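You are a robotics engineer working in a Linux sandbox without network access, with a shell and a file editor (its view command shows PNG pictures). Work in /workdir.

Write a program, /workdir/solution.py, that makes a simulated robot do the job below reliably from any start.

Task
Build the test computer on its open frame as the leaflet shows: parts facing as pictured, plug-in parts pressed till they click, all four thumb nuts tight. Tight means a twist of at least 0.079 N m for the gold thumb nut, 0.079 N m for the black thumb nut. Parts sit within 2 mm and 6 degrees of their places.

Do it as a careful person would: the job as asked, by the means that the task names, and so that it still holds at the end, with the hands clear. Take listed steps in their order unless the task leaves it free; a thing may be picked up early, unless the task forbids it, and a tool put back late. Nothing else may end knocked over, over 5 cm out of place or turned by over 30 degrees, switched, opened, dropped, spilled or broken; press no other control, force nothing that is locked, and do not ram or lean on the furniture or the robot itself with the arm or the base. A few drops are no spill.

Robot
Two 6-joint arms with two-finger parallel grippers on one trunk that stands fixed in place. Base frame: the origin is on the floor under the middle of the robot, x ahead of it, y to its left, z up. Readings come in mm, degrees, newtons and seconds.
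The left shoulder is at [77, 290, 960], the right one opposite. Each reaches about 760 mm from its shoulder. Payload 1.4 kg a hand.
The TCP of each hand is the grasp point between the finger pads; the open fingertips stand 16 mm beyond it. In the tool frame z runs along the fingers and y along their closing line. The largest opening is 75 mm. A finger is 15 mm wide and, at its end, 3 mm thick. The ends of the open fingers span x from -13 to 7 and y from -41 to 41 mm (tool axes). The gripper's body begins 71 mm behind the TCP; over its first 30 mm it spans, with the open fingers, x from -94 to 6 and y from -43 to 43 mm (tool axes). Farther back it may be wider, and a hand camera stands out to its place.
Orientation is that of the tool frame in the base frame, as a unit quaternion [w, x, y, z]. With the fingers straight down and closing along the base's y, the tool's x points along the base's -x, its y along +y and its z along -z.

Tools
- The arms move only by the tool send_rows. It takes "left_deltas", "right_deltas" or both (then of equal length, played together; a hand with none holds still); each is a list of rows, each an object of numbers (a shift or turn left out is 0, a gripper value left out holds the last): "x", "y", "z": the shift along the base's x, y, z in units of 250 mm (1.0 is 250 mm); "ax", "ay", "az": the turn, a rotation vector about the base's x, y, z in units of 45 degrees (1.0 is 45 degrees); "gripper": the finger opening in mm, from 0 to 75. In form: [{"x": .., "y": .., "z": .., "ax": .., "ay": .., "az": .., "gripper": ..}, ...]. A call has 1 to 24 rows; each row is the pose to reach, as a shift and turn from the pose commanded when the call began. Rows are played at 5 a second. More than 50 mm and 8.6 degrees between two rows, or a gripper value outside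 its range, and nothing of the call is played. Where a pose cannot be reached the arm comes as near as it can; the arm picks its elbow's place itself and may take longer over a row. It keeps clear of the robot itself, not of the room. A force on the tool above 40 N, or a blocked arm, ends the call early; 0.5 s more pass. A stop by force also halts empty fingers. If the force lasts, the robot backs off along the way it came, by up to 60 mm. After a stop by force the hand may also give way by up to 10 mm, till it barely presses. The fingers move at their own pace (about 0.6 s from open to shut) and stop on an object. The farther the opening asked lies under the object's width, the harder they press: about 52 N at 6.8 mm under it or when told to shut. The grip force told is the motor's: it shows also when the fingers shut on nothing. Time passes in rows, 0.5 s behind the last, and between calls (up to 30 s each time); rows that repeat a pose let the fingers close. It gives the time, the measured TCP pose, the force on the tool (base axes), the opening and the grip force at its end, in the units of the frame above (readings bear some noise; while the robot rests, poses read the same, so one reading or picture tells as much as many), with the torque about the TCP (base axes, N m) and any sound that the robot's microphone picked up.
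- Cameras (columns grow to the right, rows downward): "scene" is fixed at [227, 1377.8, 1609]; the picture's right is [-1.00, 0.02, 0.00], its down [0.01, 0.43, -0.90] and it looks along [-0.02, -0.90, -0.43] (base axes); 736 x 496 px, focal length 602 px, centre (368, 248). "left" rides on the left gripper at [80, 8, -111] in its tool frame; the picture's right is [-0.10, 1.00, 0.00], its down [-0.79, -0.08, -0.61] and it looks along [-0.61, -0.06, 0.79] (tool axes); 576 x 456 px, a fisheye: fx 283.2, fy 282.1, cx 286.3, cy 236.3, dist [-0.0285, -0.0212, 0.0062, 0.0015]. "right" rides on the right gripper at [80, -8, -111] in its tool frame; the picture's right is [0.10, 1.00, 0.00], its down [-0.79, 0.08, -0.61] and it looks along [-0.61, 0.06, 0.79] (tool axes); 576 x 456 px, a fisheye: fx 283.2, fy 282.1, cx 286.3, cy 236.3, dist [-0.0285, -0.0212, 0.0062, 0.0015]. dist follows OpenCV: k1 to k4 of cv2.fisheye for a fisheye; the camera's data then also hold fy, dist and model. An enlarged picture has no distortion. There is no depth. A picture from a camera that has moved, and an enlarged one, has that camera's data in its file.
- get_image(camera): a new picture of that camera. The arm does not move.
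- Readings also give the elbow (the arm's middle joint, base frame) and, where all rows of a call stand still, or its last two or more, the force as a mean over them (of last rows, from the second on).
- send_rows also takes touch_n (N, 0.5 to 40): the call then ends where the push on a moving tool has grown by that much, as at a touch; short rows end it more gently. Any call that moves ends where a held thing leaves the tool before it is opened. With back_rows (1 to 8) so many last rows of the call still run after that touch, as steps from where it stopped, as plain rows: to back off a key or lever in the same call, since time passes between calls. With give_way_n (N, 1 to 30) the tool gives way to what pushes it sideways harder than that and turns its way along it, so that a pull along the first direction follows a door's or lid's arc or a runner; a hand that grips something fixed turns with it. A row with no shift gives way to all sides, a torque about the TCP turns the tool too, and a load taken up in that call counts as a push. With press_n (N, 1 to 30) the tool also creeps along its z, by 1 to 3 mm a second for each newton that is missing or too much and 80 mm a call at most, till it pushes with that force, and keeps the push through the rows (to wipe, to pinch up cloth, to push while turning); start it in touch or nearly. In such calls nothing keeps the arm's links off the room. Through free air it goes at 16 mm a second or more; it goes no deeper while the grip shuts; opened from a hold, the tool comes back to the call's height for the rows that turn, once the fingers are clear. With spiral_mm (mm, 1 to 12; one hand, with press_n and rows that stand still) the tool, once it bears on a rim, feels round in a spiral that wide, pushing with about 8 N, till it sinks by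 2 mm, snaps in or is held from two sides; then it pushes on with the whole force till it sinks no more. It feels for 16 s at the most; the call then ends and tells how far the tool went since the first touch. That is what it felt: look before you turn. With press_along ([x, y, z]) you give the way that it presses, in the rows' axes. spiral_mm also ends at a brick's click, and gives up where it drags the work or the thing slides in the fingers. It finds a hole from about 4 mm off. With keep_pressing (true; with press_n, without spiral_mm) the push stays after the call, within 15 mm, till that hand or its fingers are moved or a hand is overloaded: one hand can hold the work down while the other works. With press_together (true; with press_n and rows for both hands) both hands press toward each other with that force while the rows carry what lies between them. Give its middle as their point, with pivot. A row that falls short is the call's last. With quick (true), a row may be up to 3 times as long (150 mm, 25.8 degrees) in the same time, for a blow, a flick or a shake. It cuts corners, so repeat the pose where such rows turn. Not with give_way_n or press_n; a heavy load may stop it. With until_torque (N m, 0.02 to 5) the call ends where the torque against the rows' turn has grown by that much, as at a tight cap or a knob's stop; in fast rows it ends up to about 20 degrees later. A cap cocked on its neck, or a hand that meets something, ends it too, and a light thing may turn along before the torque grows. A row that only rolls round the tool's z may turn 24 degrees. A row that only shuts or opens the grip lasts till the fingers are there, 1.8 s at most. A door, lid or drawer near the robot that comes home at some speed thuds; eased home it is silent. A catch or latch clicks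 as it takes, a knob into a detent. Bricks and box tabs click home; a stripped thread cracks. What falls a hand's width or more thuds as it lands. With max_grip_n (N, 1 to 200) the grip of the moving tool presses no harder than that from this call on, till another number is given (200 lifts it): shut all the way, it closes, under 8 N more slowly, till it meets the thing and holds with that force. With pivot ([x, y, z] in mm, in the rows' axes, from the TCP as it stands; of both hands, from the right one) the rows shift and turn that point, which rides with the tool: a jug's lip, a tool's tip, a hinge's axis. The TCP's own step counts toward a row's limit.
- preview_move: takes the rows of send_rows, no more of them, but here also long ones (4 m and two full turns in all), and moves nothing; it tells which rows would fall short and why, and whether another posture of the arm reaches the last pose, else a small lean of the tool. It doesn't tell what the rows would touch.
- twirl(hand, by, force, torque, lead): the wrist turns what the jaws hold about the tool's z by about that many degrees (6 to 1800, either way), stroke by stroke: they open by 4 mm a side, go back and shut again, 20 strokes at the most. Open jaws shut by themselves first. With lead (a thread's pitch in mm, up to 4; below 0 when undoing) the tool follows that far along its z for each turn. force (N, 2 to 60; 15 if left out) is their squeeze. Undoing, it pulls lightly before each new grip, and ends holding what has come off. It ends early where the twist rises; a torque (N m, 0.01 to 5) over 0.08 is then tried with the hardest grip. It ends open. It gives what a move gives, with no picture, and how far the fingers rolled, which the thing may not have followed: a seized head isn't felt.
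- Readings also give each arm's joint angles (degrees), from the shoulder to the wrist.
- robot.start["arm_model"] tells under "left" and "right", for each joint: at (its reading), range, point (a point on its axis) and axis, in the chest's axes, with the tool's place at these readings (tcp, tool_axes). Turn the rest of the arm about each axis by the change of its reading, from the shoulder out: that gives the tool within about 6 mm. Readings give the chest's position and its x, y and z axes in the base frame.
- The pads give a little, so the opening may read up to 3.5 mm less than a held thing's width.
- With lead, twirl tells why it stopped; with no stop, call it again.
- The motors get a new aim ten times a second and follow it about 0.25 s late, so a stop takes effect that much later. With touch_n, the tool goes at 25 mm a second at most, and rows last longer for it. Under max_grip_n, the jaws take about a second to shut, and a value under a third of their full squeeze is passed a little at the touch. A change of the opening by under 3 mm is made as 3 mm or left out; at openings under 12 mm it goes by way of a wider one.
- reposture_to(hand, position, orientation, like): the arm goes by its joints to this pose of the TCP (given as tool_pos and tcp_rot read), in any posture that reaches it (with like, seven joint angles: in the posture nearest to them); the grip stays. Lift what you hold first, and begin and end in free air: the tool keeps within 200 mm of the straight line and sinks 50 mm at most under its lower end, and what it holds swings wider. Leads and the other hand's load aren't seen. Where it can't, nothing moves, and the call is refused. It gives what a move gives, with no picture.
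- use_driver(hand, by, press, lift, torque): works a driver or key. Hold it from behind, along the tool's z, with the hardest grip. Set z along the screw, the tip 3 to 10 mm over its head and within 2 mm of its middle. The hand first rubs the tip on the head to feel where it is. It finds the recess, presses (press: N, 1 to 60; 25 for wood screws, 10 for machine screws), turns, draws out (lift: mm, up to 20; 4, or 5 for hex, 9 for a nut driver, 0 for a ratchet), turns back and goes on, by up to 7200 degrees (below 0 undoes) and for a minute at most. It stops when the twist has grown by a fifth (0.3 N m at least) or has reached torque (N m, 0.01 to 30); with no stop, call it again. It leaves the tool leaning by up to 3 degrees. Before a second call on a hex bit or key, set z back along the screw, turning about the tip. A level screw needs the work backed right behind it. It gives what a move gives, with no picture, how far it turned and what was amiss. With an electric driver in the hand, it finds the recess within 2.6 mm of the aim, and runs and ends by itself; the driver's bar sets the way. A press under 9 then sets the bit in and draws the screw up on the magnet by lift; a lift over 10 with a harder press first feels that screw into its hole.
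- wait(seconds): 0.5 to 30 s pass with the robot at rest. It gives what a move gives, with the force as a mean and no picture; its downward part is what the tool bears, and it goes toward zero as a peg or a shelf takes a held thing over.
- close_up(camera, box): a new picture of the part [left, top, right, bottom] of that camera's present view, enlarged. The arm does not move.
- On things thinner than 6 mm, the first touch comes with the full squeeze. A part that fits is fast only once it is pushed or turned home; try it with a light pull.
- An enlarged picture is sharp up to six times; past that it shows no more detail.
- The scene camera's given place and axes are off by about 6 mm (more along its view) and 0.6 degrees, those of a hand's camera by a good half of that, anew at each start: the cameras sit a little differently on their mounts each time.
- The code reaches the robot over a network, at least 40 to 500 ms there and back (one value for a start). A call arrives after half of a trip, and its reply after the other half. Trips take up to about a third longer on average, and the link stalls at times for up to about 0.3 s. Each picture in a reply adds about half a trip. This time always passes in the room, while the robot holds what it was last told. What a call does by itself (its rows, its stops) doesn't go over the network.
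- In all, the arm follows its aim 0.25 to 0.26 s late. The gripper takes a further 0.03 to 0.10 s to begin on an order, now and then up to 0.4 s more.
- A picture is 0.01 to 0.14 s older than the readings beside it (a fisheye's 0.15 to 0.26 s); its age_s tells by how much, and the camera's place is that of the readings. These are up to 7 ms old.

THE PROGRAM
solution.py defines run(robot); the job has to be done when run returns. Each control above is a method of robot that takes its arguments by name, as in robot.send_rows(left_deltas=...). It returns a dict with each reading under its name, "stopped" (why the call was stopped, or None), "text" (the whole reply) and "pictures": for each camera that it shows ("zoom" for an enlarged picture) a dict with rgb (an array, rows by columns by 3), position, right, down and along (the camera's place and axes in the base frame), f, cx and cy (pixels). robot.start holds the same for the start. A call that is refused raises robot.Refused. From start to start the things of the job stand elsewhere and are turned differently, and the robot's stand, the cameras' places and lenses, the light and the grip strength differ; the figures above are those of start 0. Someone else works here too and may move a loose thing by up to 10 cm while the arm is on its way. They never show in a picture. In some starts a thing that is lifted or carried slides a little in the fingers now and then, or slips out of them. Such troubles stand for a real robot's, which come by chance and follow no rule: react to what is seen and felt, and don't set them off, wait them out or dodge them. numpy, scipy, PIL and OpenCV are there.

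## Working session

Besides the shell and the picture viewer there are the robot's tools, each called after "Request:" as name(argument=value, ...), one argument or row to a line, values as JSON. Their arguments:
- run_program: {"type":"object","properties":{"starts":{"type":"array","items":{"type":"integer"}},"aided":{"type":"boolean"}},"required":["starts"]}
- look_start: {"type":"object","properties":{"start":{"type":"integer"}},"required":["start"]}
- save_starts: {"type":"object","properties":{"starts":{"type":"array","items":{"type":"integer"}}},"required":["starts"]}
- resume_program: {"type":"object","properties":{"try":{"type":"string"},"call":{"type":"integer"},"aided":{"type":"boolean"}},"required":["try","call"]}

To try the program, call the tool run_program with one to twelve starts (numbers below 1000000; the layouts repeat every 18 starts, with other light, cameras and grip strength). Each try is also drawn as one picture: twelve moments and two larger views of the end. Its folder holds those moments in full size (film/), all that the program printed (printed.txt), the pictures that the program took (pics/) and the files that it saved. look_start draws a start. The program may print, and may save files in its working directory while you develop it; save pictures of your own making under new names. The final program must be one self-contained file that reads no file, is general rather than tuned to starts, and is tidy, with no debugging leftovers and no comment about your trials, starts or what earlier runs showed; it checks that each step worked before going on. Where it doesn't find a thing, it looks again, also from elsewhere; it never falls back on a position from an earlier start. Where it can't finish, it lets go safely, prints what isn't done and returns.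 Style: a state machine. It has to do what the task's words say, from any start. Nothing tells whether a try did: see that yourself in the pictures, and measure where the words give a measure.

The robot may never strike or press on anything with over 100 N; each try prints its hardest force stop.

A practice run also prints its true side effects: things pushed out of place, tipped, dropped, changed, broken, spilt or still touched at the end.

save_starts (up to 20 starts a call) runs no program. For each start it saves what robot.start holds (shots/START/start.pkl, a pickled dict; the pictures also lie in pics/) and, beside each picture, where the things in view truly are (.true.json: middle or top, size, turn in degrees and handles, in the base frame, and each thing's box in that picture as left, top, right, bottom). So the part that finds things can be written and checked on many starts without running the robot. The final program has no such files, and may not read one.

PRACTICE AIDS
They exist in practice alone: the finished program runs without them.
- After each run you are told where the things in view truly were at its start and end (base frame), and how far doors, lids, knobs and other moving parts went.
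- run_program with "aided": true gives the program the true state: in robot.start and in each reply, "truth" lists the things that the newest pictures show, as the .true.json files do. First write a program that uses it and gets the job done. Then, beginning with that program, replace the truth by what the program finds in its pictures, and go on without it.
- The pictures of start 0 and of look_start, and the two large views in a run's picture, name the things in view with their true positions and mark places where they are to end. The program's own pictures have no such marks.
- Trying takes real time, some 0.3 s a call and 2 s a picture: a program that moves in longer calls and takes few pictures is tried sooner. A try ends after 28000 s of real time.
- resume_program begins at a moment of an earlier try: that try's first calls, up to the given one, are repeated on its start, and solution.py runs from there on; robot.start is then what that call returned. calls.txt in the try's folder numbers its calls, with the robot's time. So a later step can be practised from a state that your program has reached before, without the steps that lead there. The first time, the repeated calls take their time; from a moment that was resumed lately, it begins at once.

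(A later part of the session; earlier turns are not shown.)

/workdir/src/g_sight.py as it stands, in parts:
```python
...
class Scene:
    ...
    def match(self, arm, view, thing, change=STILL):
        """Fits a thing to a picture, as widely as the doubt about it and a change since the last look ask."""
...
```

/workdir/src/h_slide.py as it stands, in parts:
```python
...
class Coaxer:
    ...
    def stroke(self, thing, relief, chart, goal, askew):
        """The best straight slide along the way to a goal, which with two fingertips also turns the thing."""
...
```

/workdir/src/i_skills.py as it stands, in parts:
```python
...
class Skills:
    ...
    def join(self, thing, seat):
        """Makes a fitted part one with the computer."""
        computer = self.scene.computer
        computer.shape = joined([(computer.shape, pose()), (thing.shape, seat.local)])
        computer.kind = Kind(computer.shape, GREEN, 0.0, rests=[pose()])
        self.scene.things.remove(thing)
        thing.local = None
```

View /tmp/a.png

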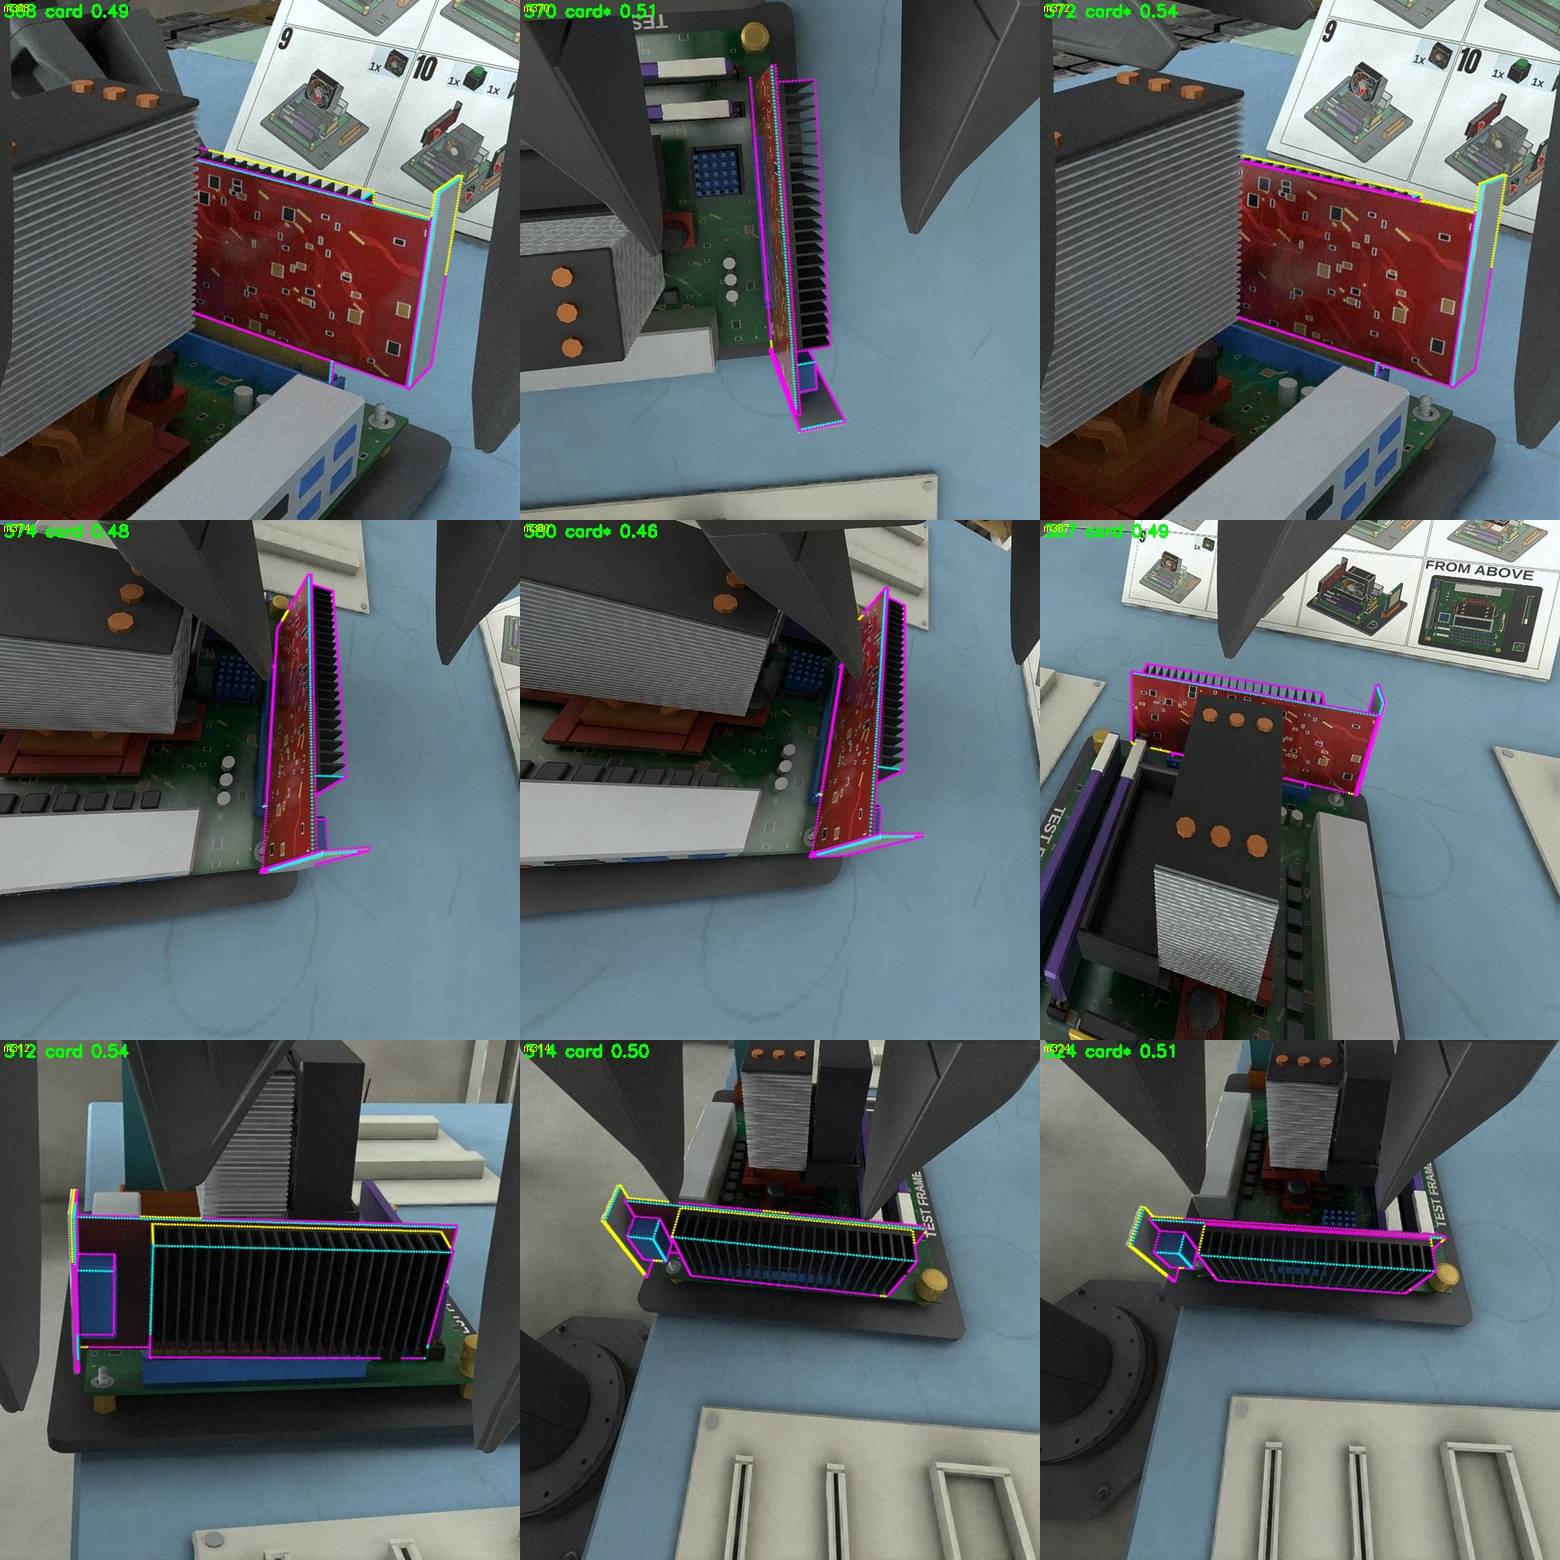

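```bash
cd /workdir/runs; sed -n '1366,1377p' 051_start27/calls.txt | cut -c1-220; for r in 047* 048* 049* 050*; do echo "## $r"; awk '/checkpoint.*deliver card/{p=1} p' $r/printed.txt | grep -E "^bear|^press|^leant|^inspect|snap|Trouble" | head -24 | cut -c1-130; done
```

```text
1366 3336.8 s send_rows
1367 3341.6 s send_rows
1368 3341.8 s close_up
1369 3344.9 s send_rows
1370 3349.1 s send_rows
1371 3352.9 s send_rows
1372 3354.8 s send_rows
1373 3356.7 s send_rows
1374 3359.2 s send_rows
1375 3360.2 s reposture_to
1376 3361.7 s send_rows
1377 3364.1 s send_rows
## 047_start18
## 047_start24
bear 4.0 [-1.05  2.53] [9.1  9.48] [ 0.1 -0.6  1.6] 
bear 6.0 [-1.82 -0.28] [0.77 1.13] [-0.9 -1.2  3.1] 
bear 12.0 [-3.58 -0.73] [-1.29 -0.18] [ 0.2  0.9 10.8] 
bear 13.51 [-4.69 -1.34] [-2.51 -1.22] [-0.5 -1.4 11. ] 
inspect [ 0.13 -0.55] 0.77 4.18
press 14.0 [-1.06 -1.87  0.13] [-0.48  0.52  0.09] [ 1.7  1.2 12.2] 
press 21.0 [-1.1  -2.53 -1.35] [-0.73  0.28 -0.06] [-1.4  3.1 18.8] 
press 27.0 [-1.16 -2.53 -2.32] [-0.88  0.59 -0.04] [-1.2  4.3 24.2] 
press 31.0 [-1.27 -3.01 -3.3 ] [-0.96  0.51 -0.03] [-1.7  5.2 28. ] 
press 35.0 [-3.35 -2.29 -8.87] [-0.72  1.23 -0.13] [ 1.2  5.  31.5] 
inspect [0.26 0.71] -1.54 2.11
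press 14.0 [-1.14 -3.08 -0.11] [-0.69  0.42 -0.05] [-0.4  1.6 12.5] 
press 21.0 [-1.06 -3.65 -1.58] [-0.84  0.25 -0.04] [ 0.8  2.3 19.9] 
press 27.0 [-1.05 -4.24 -2.55] [-0.99  0.25 -0.02] [ 1.1  2.5 26.4] 
press 31.0 [-1.83 -3.94 -4.34] [-0.76  0.48 -0.2 ] [ 0.   3.1 28.9] 
   #664 send_rows ['heard: snap'] None []
press 35.0 [ -2.13  -3.8  -10.22] [-0.84  0.88 -0.19] [ 0.7  4.  32.5] heard: snap
inspect [ 0.24 -0.6 ] 0.08 0.98
## 048_start24
## 049_start23
## 049_start24
## 050_start25
bear 4.0 [-0.67 -0.22] [1.95 2.67] [ 0.8  0.9 -1.1] 
bear 6.0 [-0.4   0.55] [1.68 1.9 ] [-0.6 -0.2  3.5] 
bear 12.0 [-1.34  0.82] [0.33 0.88] [-0.1 -0.4  9.3] 
bear 18.0 [-2.16  0.43] [-0.91 -0.02] [ 0.7  0.3 15.1] 
bear 23.0 [-5.17  1.73] [-3.71 -1.81] [-0.9  0.2 18.6] 
bear 27.0 [-7.62  1.96] [-6.   -3.27] [ 0.6  0.  24.4] 
inspect [ 0.25 -0.56] 0.78 4.3
press 14.0 [-0.11 -1.33 -0.57] [-0.51  0.55 -0.13] [ 1.2  1.9 14.4] 
press 21.0 [-0.28 -1.71 -1.94] [-0.61  0.33 -0.2 ] [ 1.1  1.9 20.2] 
press 27.0 [-0.6  -2.49 -3.05] [-0.77  0.49 -0.19] [ 0.9  3.1 26.7] 
press 31.0 [-1.88 -2.47 -5.47] [-0.76  0.98 -0.2 ] [ 0.2  4.3 29.3] 
   #1198 send_rows ['heard: snap'] None []
press 35.0 [-1.77 -2.57 -9.93] [-0.84  0.74 -0.19] [-1.8  4.1 32.3] heard: snap
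inspect [ 0.59 -0.69] 0.09 0.88
## 050_start28
Trouble in 'deliver': DROP card at [408.  45. 936.]
Trouble in 'deliver': DROP card at [438. 156. 882.]
Trouble in 'deliver': next
```

```bash
cd /workdir/runs; for r in 051_start27 051_start34; do echo "## $r"; awk '/checkpoint.*(deliver|press|refit) /{print $3,$4,$5,$6} /^bear|^press|^leant|^inspect|Trouble/{print "   "$0}' $r/printed.txt | awk '/^[0-9]/{p=($3!~/gold|black|mainboard|processor|contact|card/)} p' | cut -c1-110 | grep -vE "bear (4|6|12)\.0"; done
```

```text
## 051_start27
78 deliver heat sink
   Trouble in 'pick': the fingers shut to 28 mm on the button
120 deliver button t=211
422 deliver heat sink
   bear 18.0 [-3.28 -2.84] [-5.12 -4.61] [ 0.5  0.4 16.9] 
   bear 18.5 [-3.67 -2.76] [-5.31 -4.8 ] [ 0.3 -0.2 18.7] 
   inspect [-0.23 -0.18] 1.59 1.65
439 press heat sink
   press 14.0 [-2.18  2.76 -2.42] [0.49 0.78 0.05] [ 0.8 -1.3 14.5] 
   press 18.1 [-3.56  1.13 -4.83] [ 0.43  0.52 -0.04] [-1.3  0.4 17.2] heard: snap
   inspect [-0.15  0.13] 0.34 0.36
605 deliver power module
   bear 18.0 [-1.7 -2.6] [3.01 3.58] [ 0.3 -0.4 15.6] 
   bear 23.0 [-2.02 -3.41] [0.75 1.58] [ 0.3 -1.  21.5] 
   bear 27.0 [-3.63 -5.8 ] [-4.62 -3.44] [ 1.1 -1.1 23.6] heard: snap
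   inspect [-0.26  0.52] 0.93 1.17
640 deliver memory t=1515
   bear 14.43 [ 1.15 -5.26] [-3.82 -1.63] [-0.4  2.3 13.4] 
   inspect [ 0.54 -0.8 ] 1.98 2.0
664 press memory t=1574
   press 14.0 [-1.88 -0.58 -0.87] [-0.2   0.49  0.09] [ 0.2 -1.8 13.5] 
   press 21.0 [-3.14 -0.39 -2.9 ] [-0.03  0.97 -0.05] [-0.4 -0.1 18.7] 
   press 24.19 [-4.6   0.27 -5.04] [ 0.13  1.29 -0.11] [ 0.5 -0.9 23.6] 
   leant [-0.6 -1.  28.7] heard: snap
   inspect [ 0.61 -0.07] -1.11 -0.15
692 deliver memory t=1643
   bear 11.84 [ 0.45 -5.04] [-5.57 -3.64] [ 0.8  0.9 12.1] 
   inspect [4.53 0.23] -0.09 -0.01
   Trouble in 'check': the memory does not sit right
   Trouble in 'pick': the fingers shut to 19 mm on the memory
753 deliver memory t=1786
   bear 18.0 [-1.81 -3.3 ] [-3.37 -1.4 ] [ 0.7  0.2 16.5] 
   bear 23.0 [-1.79 -4.26] [-5.71 -2.96] [ 1.6 -1.2 21.9] 
   bear 27.0 [-1.47 -6.05] [-8.55 -4.76] [ 3.3  0.1 25.8] 
   inspect [-0.23 -0.77] 1.5 1.87
776 press memory t=1833
   press 14.0 [-1.56  0.21 -0.48] [-0.19  0.45  0.28] [-0.5  0.2 12.7] 
   press 21.0 [-2.16  0.13 -1.96] [-0.19  0.44  0.28] [ 1.2 -0.2 21.2] 
   press 27.0 [-3.64  0.36 -4.51] [-0.19  0.76  0.28] [-0.9  0.1 25.3] 
   press 28.85 [-4.13 -0.2  -6.  ] [-0.27  0.84  0.12] [ 1.4 -1.3 28.6] heard: snap
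   inspect [0.82 0.2 ] -2.3 -0.99
816 deliver cooler t=1945
   bear 14.89 [ 0.73 -5.59] [-3.79 -3.  ] [ 2.3  0.9 12. ] 
   inspect [ 0.3  -0.42] 1.23 1.42
834 press cooler t=1990
   press 14.0 [-2.14  0.23 -2.5 ] [-0.01  0.74 -0.04] [-2.  -0.4 12.3] 
   press 20.14 [-3.42 -0.53 -4.08] [-0.07  0.83 -0.13] [ 0.2 -0.2 19.7] 
   leant [-2.3  1.1 26.1] heard: snap
   inspect [-0.32  0.35] -0.3 -0.07
1151 deliver button t=2756
   bear 18.0 [-3.2   2.43] [-2.34 -2.08] [-0.8 -0.8 16.4] 
   bear 23.0 [-6.09  3.03] [-5.34 -4.9 ] [ 1.6  0.1 20.5] heard: snap
   inspect [-0.01 -0.01] -0.0 0.06
1194 deliver drive t=2883
   Trouble in 'deliver': the left arm was stopped: out of reach
1220 deliver drive t=2941
   Trouble in 'deliver': the left arm was stopped: out of reach
1252 deliver drive t=3028
1285 deliver drive t=3130
   bear 18.0 [-1.07 -2.64] [-1.9  -1.37] [-0.9 -0.1 16.6] heard: snap
   inspect [-0.17 -0.08] 0.51 0.67
## 051_start34
127 deliver button t=236
150 deliver heat sink
549 deliver heat sink
   bear 18.0 [2.14 0.17] [-1.66 -1.48] [-0.2  0.3 16.2] 
   bear 23.0 [2.66 0.53] [-1.95 -1.78] [ 0.1  0.4 22.8] 
   bear 26.13 [3.75 2.28] [-4.32 -3.94] [ 0.5  0.3 26.3] 
   Trouble in 'deliver': the left arm was stopped: stopped in row 6 (left hand): the held thing left the tool;
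592 deliver heat sink
   bear 17.38 [-0.35  3.52] [-1.65 -1.11] [ 0.6  0.6 16.8] 
   inspect [ 0.24 -0.24] 1.74 1.9
612 press heat sink
   press 14.0 [-0.63 -0.33 -0.94] [-0.15  0.24 -0.05] [ 0.1  0.  14.1] 
   press 21.0 [ 0.07 -0.38 -2.64] [-0.07  0.16  0.05] [ 0.1  1.1 19.3] 
   press 25.8 [-0.53  0.15 -3.41] [0.01 0.08 0.06] [-1.8  1.5 25.1] 
   leant [-2.3  0.6 30.5] 
   inspect [ 0.18 -0.06] 1.27 1.41
632 press heat sink
   press 14.0 [ 1.13 -0.12 -0.98] [-0.22  0.02  0.01] [-0.9  0.1 12.4] 
   press 21.0 [ 1.42 -0.48 -2.71] [-0.28 -0.22 -0.15] [-0.5  2.1 19. ] 
   press 25.61 [ 0.15  0.66 -4.48] [ 0.04  0.1  -0.04] [-0.5  0.3 24.7] 
   inspect [-0.25  0.02] 1.25 1.34
648 press heat sink
   press 14.0 [-0.31 -0.06 -1.02] [0.15 0.05 0.04] [ 0.7  0.1 13.3] 
   press 21.0 [ 0.6   0.2  -2.69] [ 0.06 -0.02  0.12] [-1.4  0.3 18.6] 
   press 25.93 [-0.98  1.74 -4.61] [0.32 0.21 0.06] [-1.1  1.  25.2] 
   inspect [-0.06 -0.15] 0.33 0.45
805 deliver power module
   bear 13.91 [2.86 2.7 ] [-1.19 -0.97] [ 0.3  0.4 12.7] 
   inspect [-0.01  0.81] 5.04 8.36
826 refit power module
   bear 18.0 [ 0.75 -1.25] [3.73 3.85] [-0.5 -0.3 16.3] 
   bear 23.0 [ 0.88 -1.66] [-1.27 -1.14] [-3.   0.6 20.1] heard: snap
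   inspect [0.06 0.47] 0.48 1.11
869 deliver memory t=2045
   bear 18.0 [ 1.27 -0.59] [-0.5  -0.46] [-0.7  0.3 16.4] 
   bear 23.0 [ 1.75 -0.8 ] [-1.64 -1.6 ] [-0.6  1.4 21.8] 
   bear 26.79 [ 3.87 -1.01] [-4.9  -3.93] [-2.9  2.7 24.1] heard: snap
   inspect [-4.23 -1.47] -1.25 0.22
918 deliver memory t=2158
   bear 14.35 [-0.27 -2.92] [-5.32 -1.93] [-0.7 -0.4 14.8] 
   inspect [-0.2  -0.83] 1.28 1.74
940 press memory t=2202
   press 14.0 [-0.54  1.85 -1.59] [0.65 0.36 0.13] [-0.9  0.6 12.7] 
   press 21.0 [-0.5   2.97 -3.27] [0.8  0.04 0.33] [ 0.2 -0.1 21.9] 
   press 22.26 [-1.79  3.09 -4.65] [0.89 0.43 0.21] [-0.9  0.8 22.7] 
   leant [-1.2  2.1 28.5] heard: snap
   inspect [-0.28  0.3 ] -2.41 2.06
982 deliver cooler t=2309
   bear 18.0 [-0.58 -5.69] [-2.64 -1.57] [-1.6 -0.4 14.3] 
   bear 20.58 [-0.18 -7.52] [-3.84 -2.45] [-0.9  0.3 17.5] 
   inspect [-1.16 -1.9 ] 0.37 1.65
998 press cooler t=2340
   press 14.0 [ 0.81 -0.63  0.03] [ 0.22 -0.26  0.06] [ 1.   0.4 13.1] 
   press 21.0 [ 1.13  0.09 -0.87] [ 0.44 -0.27  0.08] [-0.7 -0.3 20.5] 
   press 27.0 [ 0.34  0.52 -3.28] [ 0.56 -0.15  0.1 ] [-1.   0.  24.6] heard: snap
   inspect [ 0.56 -0.22] -0.32 -0.17
1037 deliver fan t=2446
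   inspect [ 0.54 -0.18] 1.97 2.16
1050 press fan t=2482
   press 14.0 [-1.16 -1.02 -0.58] [ 0.11  0.31 -0.19] [-0.2  0.8 13.2] 
   press 21.0 [-2.13 -0.88 -2.44] [ 0.27  0.63 -0.09] [-0.1  0.5 19.6] heard: snap
   inspect [-0.53  0.44] 1.29 1.46
1073 deliver button t=2540
   Trouble in 'deliver': the left arm was stopped: stopped in row 7 (left hand): the held thing left the tool;
   Trouble in 'search': no button is to be seen
   Trouble in 'search': no button is to be seen
   Trouble in 'search': no button is to be seen
   Trouble in 'search': no button is to be seen
1279 deliver drive t=3049
   bear 18.0 [ 3.38 -2.26] [-0.8 -0.1] [ 0.3  0.7 17.8] heard: snap
   inspect [-0.01  0.24] 0.25 0.67
```

```bash
cd /workdir; ls -la /tmp/sim*.txt | awk '{print $8,$9}' | tr '\n' ' '; echo; python3 - <<'EOF'
import re
for s in range(18):
    t=open('/tmp/sim%d.txt'%s).read(); o=[]
    for l in t.split('\n'):
        m=re.match(r'\s*([a-z ]+)\(\d+\).*SEAT (\S+) gap\d+ (\d+)N prod (\S+)o\d+=(\d+)N',l)
        if m: o.append('%s %s|%s'%(m.group(1)[:3],m.group(3),m.group(5)))
        m=re.match(r'\s*([a-z ]+)\(\d+\).*stroke(\d+) tilt(\d+)',l)
        if m: o.append('%s/%s'%(m.group(2),m.group(3)))
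    print(t.split('\n')[0],' '.join(o),'drags',t.count('drag '),'!!!'*('!!!' in t))
EOF
grep -n "heard" runs/051_start34/printed.txt | grep "#" | cut -c1-100; grep -c . runs/051_start34/calls.txt
```

```text
20:18 /tmp/sim0.txt 20:19 /tmp/sim1.txt 20:27 /tmp/sim10.txt 20:28 /tmp/sim11.txt 20:29 /tmp/sim12.txt 20:30 /tmp/sim13.txt 20:31 /tmp/sim14.txt 20:32 /tmp/sim15.txt 20:12 /tmp/sim16.txt 20:33 /tmp/sim17.txt 20:20 /tmp/sim2.txt 20:21 /tmp/sim3.txt 20:22 /tmp/sim4.txt 20:23 /tmp/sim5.txt 20:24 /tmp/sim6.txt 20:26 /tmp/sim7.txt 20:26 /tmp/sim8.txt 20:11 /tmp/sim9.txt 16:37 /tmp/simlog.txt 
L0 53s frame@[433. 154.] 240/0 240/0 hea 44|44 240/0 240/0 pow 19|38 mem 33|55 mem 34|60 coo 29|39 fan 34|43 but 43|42 dri 23|28 car 35|40 drags 0 
L1 43s frame@[431. 148.] 240/0 240/0 hea 42|42 240/0 240/0 pow 24|38 mem 35|55 mem 35|61 coo 26|38 fan 16|43 but 32|43 dri 24|28 car 35|38 drags 0 
L2 50s frame@[482.   1.] 240/0 240/0 hea 32|32 230/10 230/10 pow 26|26 mem 30|30 mem 31|35 coo 15|22 fan 24|26 but 19|41 dri 22|25 car 15|31 drags 1 
L3 63s frame@[481. 148.] 240/0 240/0 hea 33|41 240/0 230/0 pow 18|32 mem 32|45 mem 27|49 coo 30|33 fan 32|36 but 39|37 dri 17|20 car 37|32 drags 3 
L4 63s frame@[433.  48.] 240/0 240/0 hea 18|41 240/0 230/10 pow 27|32 mem 30|43 mem 31|46 coo 31|33 fan 26|36 but 32|44 dri 27|27 car 16|39 drags 2 
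L5 76s frame@[484. 101.] 240/0 240/0 hea 35|39 230/0 230/10 pow 18|26 mem 23|41 mem 21|44 coo 28|28 fan 14|34 but 27|32 dri 22|18 car 12|33 drags 0 
L6 65s frame@[454.  63.] 240/0 240/0 hea 37|37 240/0 230/10 pow 26|27 mem 24|42 mem 25|45 coo 19|32 fan 19|35 but 39|39 dri 27|27 car 14|35 drags 1 
L7 84s frame@[482. 197.] 240/0 240/0 hea 35|42 240/0 240/0 pow 28|34 mem 37|47 mem 38|52 coo 29|34 fan 33|37 but 20|39 dri 16|25 car 38|33 drags 1 
L8 47s frame@[488.  12.] 240/0 240/0 hea 18|32 230/10 160/20 pow 25|25 mem 26|30 mem 30|35 coo 15|21 fan 20|26 but 23|40 dri 22|25 car 15|31 drags 2 
L9 132s frame@[501.  75.] 50/30 240/0 hea 17|19 130/30 230/0 pow 25|37 mem 13|26 mem 12|26 coo 16|23 fan 13|26 but 43|43 dri 34|40 car 13|15 drags 7 
L10 55s frame@[431. 156.] 240/0 240/0 hea 43|43 240/0 240/0 pow 23|38 mem 42|56 mem 44|61 coo 28|39 fan 32|44 but 45|43 dri 23|28 car 35|39 drags 0 
L11 35s frame@[451.   9.] 240/0 240/0 hea 19|38 230/0 230/10 pow 28|33 mem 31|37 mem 33|39 coo 18|27 fan 27|32 but 46|46 dri 27|28 car 16|34 drags 0 
L12 51s frame@[438.  93.] 240/0 240/0 hea 40|40 240/0 230/0 pow 25|34 mem 21|48 mem 21|51 coo 26|34 fan 18|38 but 37|38 dri 26|23 car 13|37 drags 1 
L13 53s frame@[429. 105.] 240/0 240/0 hea 44|44 240/0 240/0 pow 25|35 mem 21|50 mem 21|54 coo 37|36 fan 17|42 but 37|37 dri 25|23 car 36|41 drags 2 
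L14 63s frame@[439. 184.] 240/0 240/0 hea 43|43 240/0 240/0 pow 18|38 mem 43|56 mem 45|62 coo 27|39 fan 13|44 but 26|44 dri 17|28 car 35|39 drags 0 
L15 67s frame@[438.  37.] 240/0 240/0 hea 37|38 240/0 230/10 pow 28|33 mem 30|42 mem 31|45 coo 18|32 fan 26|35 but 44|44 dri 28|29 car 14|35 drags 12 
L16 159s frame@[486.  98.] 110/40 170/20 hea 24|22 230/10 240/0 pow 14|33 mem 15|24 mem 15|21 coo 19|33 fan 17|27 but 25|27 dri 26|40 car 24|25 drags 0 
L17 51s frame@[433.  56.] 220/20 240/0 hea 42|42 240/0 230/10 pow 27|28 mem 30|43 mem 31|46 coo 18|33 fan 39|36 but 42|42 dri 27|26 car 15|40 drags 4 
534:   #659 send_rows ['heard: snap'] stopped in row 4 (left hand): the arm was blocked (hand on som
666:   #839 send_rows ['heard: snap'] None []
707:   #886 send_rows ['heard: snap'] None []
763:   #952 send_rows ['heard: snap'] None []
808:   #1008 send_rows ['heard: snap'] None []
847:   #1061 send_rows ['heard: snap'] None []
861:   #1074 send_rows ['heard: thud'] stopped in row 7 (left hand): the held thing left the tool; t
1188:   #1294 send_rows ['heard: snap'] None []
1414
```

```bash
cd /workdir/runs; awk '/checkpoint 239 /,/checkpoint 349 /' 051_start34/printed.txt | cut -c1-150 | grep -v " meas .* ok" | head -70; awk '/checkpoint 407 /,/checkpoint 496 /' 051_start34/printed.txt | cut -c1-150
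```

```text
== checkpoint 239 deliver gold nut t=499 real=583
hover [-1.43  0.45] 7.75 7.75 [-0.2  -0.85  1.18 -0.69 -0.26 -0.18]
hover [-1.59  0.11] 11.63 11.63 [-0.07  0.44 -0.65  0.48  0.26  0.12]
hover [-0.72 -0.52] 14.3 14.3 [-0.05  0.61 -0.45  0.25  0.06  0.33]
lower [ 0.67 -1.3 ] [7.66 7.66] [0.8 0.2 0.8] 
bear 4.0 [ 0.38 -0.7 ] [7.25 7.25] [-0.2 -0.3  2.8] 
stir [-1.01  2.61] [3.97 3.97] [-0.1 -0.3  4.9] 
start nut -90 4.06 5.44 [-0.7  0.3 -6.5] 12.3
== checkpoint 254 tighten gold nut t=547 real=655
strokes left -0.77 110
stroke 0.35 0.1 12.6 [0.24 0.85 1.55] 
stroke 0.19 0.07 12.9 [0.15 0.45 1.25] 
stroke 0.04 0.06 12.9 [0.24 0.15 1.14] 
stroke 0.62 0.05 12.6 [ 0.01 -0.24  1.27] 
stroke 0.36 0.15 12.9 [ 0.31 -0.96  1.32] 
stroke 0.42 0.11 12.9 [-0.07  0.05  0.62] 
stroke 0.48 0.09 12.6 [-0.19 -0.46  2.49] 
stroke 0.41 0.17 12.6 [ 0.31 -0.44  1.43] 
stroke 0.16 0.11 12.9 [0.24 0.54 1.62] 
stroke 0.12 -0.07 12.6 [ 0.23 -0.36  1.76] 
stroke 0.22 0.09 12.6 [0.13 0.36 0.83] 
stroke 0.51 0.06 12.9 [0.23 0.34 2.56] 
stroke 0.16 0.05 12.6 [0.13 0.25 1.05] 
stroke 0.51 0.11 12.6 [0.13 0.15 1.03] 
stroke 0.2 0.12 12.9 [-0.27 -0.06  0.65] 
stroke 0.39 0.11 12.9 [0.14 0.24 0.82] 
stroke 0.45 0.12 12.6 [ 0.21 -0.76  1.85] 
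stroke 0.37 0.15 12.6 [0.14 0.14 1.5 ] 
stroke 1.04 0.09 12.6 [0.13 0.45 1.16] 
stroke 0.74 0.09 12.0 [-0.62  1.53  2.65] 
   #299 send_rows [] stopped in row 11 (left hand): the held thing left the tool; the commanded pose is now the measured one []
Trouble in 'tighten': the left arm was stopped: stopped in row 11 (left hand): the held thing left the tool; the commanded pose is now the measured on
== checkpoint 300 recover gold nut t=676 real=850
== checkpoint 301 tighten gold nut t=679 real=853
strokes left -0.77 110
   #308 send_rows [] stopped in row 8 (left hand): the held thing left the tool; the commanded pose is now the measured one []
Trouble in 'tighten': the left arm was stopped: stopped in row 8 (left hand): the held thing left the tool; the commanded pose is now the measured one
== checkpoint 309 recover gold nut t=694 real=869
== checkpoint 310 tighten gold nut t=697 real=872
strokes left -0.77 110
stroke 1.11 0.1 12.0 [0.07 0.42 3.28] 
   #319 send_rows [] stopped in row 11 (left hand): the held thing left the tool; the commanded pose is now the measured one []
Trouble in 'tighten': the left arm was stopped: stopped in row 11 (left hand): the held thing left the tool; the commanded pose is now the measured on
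== checkpoint 320 recover gold nut t=719 real=896
== checkpoint 321 tighten gold nut t=722 real=899
strokes left -0.77 110
   #328 send_rows [] stopped in row 8 (left hand): the held thing left the tool; the commanded pose is now the measured one []
Trouble in 'tighten': the left arm was stopped: stopped in row 8 (left hand): the held thing left the tool; the commanded pose is now the measured one
== checkpoint 329 recover gold nut t=738 real=914
== checkpoint 330 tighten gold nut t=741 real=917
strokes left -0.77 110
   #337 send_rows [] stopped in row 8 (left hand): the held thing left the tool; the commanded pose is now the measured one []
Trouble in 'tighten': the left arm was stopped: stopped in row 8 (left hand): the held thing left the tool; the commanded pose is now the measured one
== checkpoint 338 recover gold nut t=757 real=932
!!!! GIVING UP gold nut
choose gold nut pick left 6.92 26.9 [ 0.25  0.03 -0.97] [406.17 406.01 740.03]
== checkpoint 339 pick gold nut t=760 real=935
close_on miss [1.12 0.57 1.13]
close_on miss [2.   0.04 0.62]
close_on miss [-0.15 -0.26  0.6 ]
gripped 12.9 13.5
choose gold nut deliver left 4.51 26.9 [ 0.22  0.13 -0.97] [556.45 150.86 762.38]
== checkpoint 349 deliver gold nut t=784 real=955
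== checkpoint 407 deliver processor t=948 real=1207
087 meas frame         ok  q0.65 s0.66 c0.64 n274 su2.0 tw[-0.8  0.6  0.8 -0.2  0.1 -0. ] @[475.7  96.5 741. ]
088 meas processor     ok  q0.76 s0.84 c0.69 n553 su0.8 tw[ 0.1  1.   0.2 -0.  -0.  -0.2] @[461.1  85.1 785.1]
089 meas frame         ok  q0.65 s0.66 c0.63 n336 su1.3 tw[ 0.1  0.1 -0.3 -0.  -0.1  0. ] @[476.6  96.1 739.9]
090 meas processor     ok  q0.73 s0.76 c0.70 n619 su0.4 tw[-0.   0.1  0.1  0.  -0.   0. ] @[459.5  87.1 771.8]
hover [0.73 1.79] 5.32 5.61 [-0.12  0.28 -0.4   0.45  0.17 -0.4 ]
hover [-0.6   0.07] 6.0 6.08 [ 0.01  0.    0.29 -0.25 -0.07 -0.01]
lower [-0.63  0.59] [1.66 1.89] [ 0.9 -0.6  3.7] 
lower [-0.84  0.08] [1.66 1.89] [-0.5 -0.6  1.9] 
bear 5.0 [-0.15  1.02] [1.31 1.56] [-1.  -0.5  3.7] 
== checkpoint 419 check processor t=975 real=1244
091 meas frame         ok  q0.59 s0.61 c0.57 n539 su1.0 tw[-0.7  0.  -0.3 -0.   0.1  0. ] @[475.7  96.1 739.9]
092 meas processor     ok  q0.77 s0.79 c0.75 n681 su2.7 tw[-0.2 -0.7  1.5 -1.4 -0.1  0. ] @[459.9  87.8 767.7]
inspect [0.18 0.67] 1.09 2.14
Trouble in 'check': the processor does not sit right
== checkpoint 421 recover processor t=976 real=1246
choose processor pick left 6.24 49.4 [-0.   -0.02 -1.  ] [459.98  88.01 767.86]
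== checkpoint 422 pick processor t=980 real=1249
093 meas processor     ok  q0.75 s0.79 c0.72 n751 su1.0 tw[ 0.2  0.5 -0.2 -0.6  0.2  0.1] @[460.2  88.4 767.7]
094 meas processor     ok  q0.74 s0.82 c0.67 n787 su1.1 tw[ 0.4 -0.4  0.  -0.7  0.1  0. ] @[460.5  87.9 767.8]
close_on miss [ 0.27 -2.27  2.26]
close_on miss [-0.36  0.91 -0.83]
close_on miss [ 0.14  0.5  -0.69]
gripped 35.7 40.0
Trouble in 'pick': the fingers shut to 52 mm on the processor
== checkpoint 432 recover processor t=998 real=1266
== checkpoint 434 review processor t=1002 real=1269
095 meas processor     ok  q0.74 s0.72 c0.76 n776 su0.7 tw[-1.  -0.3 -0.3 -0.1  0.1  0.4] @[459.2  87.9 767.4]
choose processor pick left 9.23 49.4 [-0.   -0.04 -1.  ] [459.96  88.04 767.69]
== checkpoint 438 pick processor t=1006 real=1274
096 meas processor     ok  q0.80 s0.83 c0.77 n758 su0.4 tw[ 0.2 -0.2 -0.  -0.2  0.  -0.4] @[460.2  87.9 767.7]
097 meas processor     ok  q0.75 s0.83 c0.67 n833 su0.7 tw[-0.3 -0.1  0.1 -0.2  0.1  0.1] @[459.8  87.9 767.7]
close_on miss [-0.5   0.11  0.39]
gripped 38.7 40.0
choose processor deliver left 2.07 49.4 [-0.    0.01 -1.  ] [460.2   88.62 766.23]
== checkpoint 446 deliver processor t=1022 real=1291
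098 meas frame         ok  q0.64 s0.66 c0.62 n291 su0.6 tw[-0.3  0.3  0.3  0.   0.   0. ] @[476.1  96.3 740.5]
099 meas processor     ok  q0.78 s0.86 c0.70 n561 su0.8 tw[ 0.1  0.8 -0.2 -0.2  0.2 -0.1] @[460.   89.1 784. ]
100 meas frame         ok  q0.65 s0.67 c0.63 n322 su0.8 tw[ 0.2  0.   0.3 -0.  -0.1  0. ] @[476.6  96.1 740.5]
101 meas processor     ok  q0.73 s0.77 c0.69 n626 su0.3 tw[-0.  -0.1 -0.2 -0.2  0.1  0. ] @[459.   87.7 770.8]
hover [1.16 0.93] 4.73 4.82 [-0.11  0.22 -0.35  0.26  0.07 -0.34]
hover [-0.04  0.41] 4.65 4.89 [ 0.07  0.06 -0.07  0.11  0.29  0.03]
lower [-1.41  0.64] [1.42 1.79] [ 1.  -0.1  2.2] 
bear 4.0 [-0.94  1.47] [1.14 1.64] [ 0.9 -0.1  3.8] 
stir [-0.47  1.72] [0.87 1.07] [ 0.  -1.4  4.3] 
witness [ 21.31  55.42  47.69  72.25  64.06 -79.2 ]
102 meas frame         ok  q0.60 s0.61 c0.60 n328 su1.4 tw[-0.7 -0.4 -0.8 -0.   0.1 -0. ] @[475.6  95.7 739.5]
103 meas processor     ok  q0.71 s0.74 c0.69 n619 su0.4 tw[ 0.   0.1  0.2 -0.1  0.1  0.1] @[460.6  86.6 768.2]
104 meas frame         ok  q0.56 s0.57 c0.54 n262 su1.7 tw[-2.1  1.   1.9  0.3  0.2  0.4] @[474.1  97.2 742.1]
105 meas processor     ok  q0.71 s0.78 c0.64 n402 su0.8 tw[ 0.2 -1.3  0.1 -0.9 -0.1 -0.1] @[460.7  85.1 768.2]
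in touch [-0.35  2.92] [1.05 1.9 ]
106 meas frame         ok  q0.60 s0.61 c0.60 n335 su0.8 tw[ 0.3  0.3  0.5  0.  -0.1  0. ] @[476.5  96.4 740.7]
107 meas processor     ok  q0.73 s0.76 c0.70 n612 su0.8 tw[-0.   0.5  0.   0.2  0.1  0. ] @[459.6  87.9 771.7]
108 meas frame         ok  q0.64 s0.62 c0.66 n276 su0.4 tw[-0.   0.2 -0.1  0.   0.   0. ] @[476.2  96.3 740.1]
109 meas processor     ok  q0.72 s0.73 c0.70 n407 su0.6 tw[ 0.  -0.6 -0.4 -0.  -0.1  0.1] @[459.6  87.3 771.1]
hover [0.46 1.33] 4.71 4.8 [-0.06  0.18 -0.07  0.05  0.12 -0.04]
hover [0.5  0.11] 3.25 3.41 [-0.05 -0.27  0.13 -0.04 -0.05 -0.15]
lower [ 0.35 -0.22] [0.68 0.95] [-0.3  1.2  0.8] 
lower [-0.38 -0.94] [-1.29 -1.17] [ 0.5 -1.  -0.6] 
bear 5.0 [ 0.24 -0.  ] [-1.59 -1.52] [ 0.2 -0.3  3.7] 
   #467 send_rows [] None ['left hand out of reach, approached as far as the arm can: row 5 (row 5: the arm would meet the other arm; short by 10.0 mm
Trouble in 'deliver': the left arm was stopped: out of reach
== checkpoint 468 recover processor t=1066 real=1362
   #470 send_rows [] None ['left hand out of reach, approached as far as the arm can: row 4 (row 4: the arm would meet the other arm; short by 7.0 mm 
   #472 send_rows [] None ['left hand out of reach, approached as far as the arm can: row 4 (row 4: the arm would meet the other arm; short by 9.0 mm 
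choose processor pick left 9.25 49.4 [-0.  0. -1.] [460.04  88.65 766.28]
== checkpoint 475 pick processor t=1079 real=1374
110 meas processor     ok  q0.76 s0.84 c0.68 n673 su0.6 tw[-0.6  0.8  0.1  0.   0.3  0.1] @[459.4  89.5 766.4]
111 meas processor     ok  q0.76 s0.85 c0.69 n697 su0.3 tw[ 0.1 -0.1 -0.3  0.  -0.  -0. ] @[460.   88.8 766. ]
close_on miss [-1.09 -1.05 -1.83]
close_on miss [ 0.1   0.52 -0.02]
gripped 38.7 40.0
choose processor deliver left 2.07 49.4 [-0.  0. -1.] [460.03  88.68 766.27]
== checkpoint 485 deliver processor t=1101 real=1394
112 meas frame         ok  q0.64 s0.64 c0.63 n286 su0.3 tw[ 0.1 -0.   0.2 -0.  -0.  -0. ] @[476.3  96.1 740.5]
113 meas processor     ok  q0.79 s0.85 c0.73 n560 su0.9 tw[ 0.1  1.  -0.1  0.2  0.  -0.2] @[460.4  88.9 784.9]
114 meas frame         ok  q0.63 s0.65 c0.62 n325 su0.5 tw[ 0.1  0.1  0.2 -0.  -0.  -0. ] @[476.3  96.2 740.4]
115 meas processor     ok  q0.73 s0.77 c0.69 n630 su0.2 tw[0.  0.1 0.1 0.  0.  0. ] @[459.   88.  771.4]
hover [1.   0.83] 4.9 5.19 [-0.03  0.08 -0.02 -0.12  0.28 -0.  ]
hover [-0.96 -0.23] 4.81 5.03 [-0.03  0.02 -0.03  0.13 -0.2   0.32]
lower [ 0.04 -0.29] [-0.66 -0.36] [-0.4 -0.1  2. ] 
lower [-0.18 -0.47] [-0.86 -0.56] [-0.4  0.1  2.6] 
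bear 5.0 [ 0.18 -0.48] [-0.86 -0.79] [ 1.1 -0.1  5.5] 
== checkpoint 496 check processor t=1121 real=1422
```

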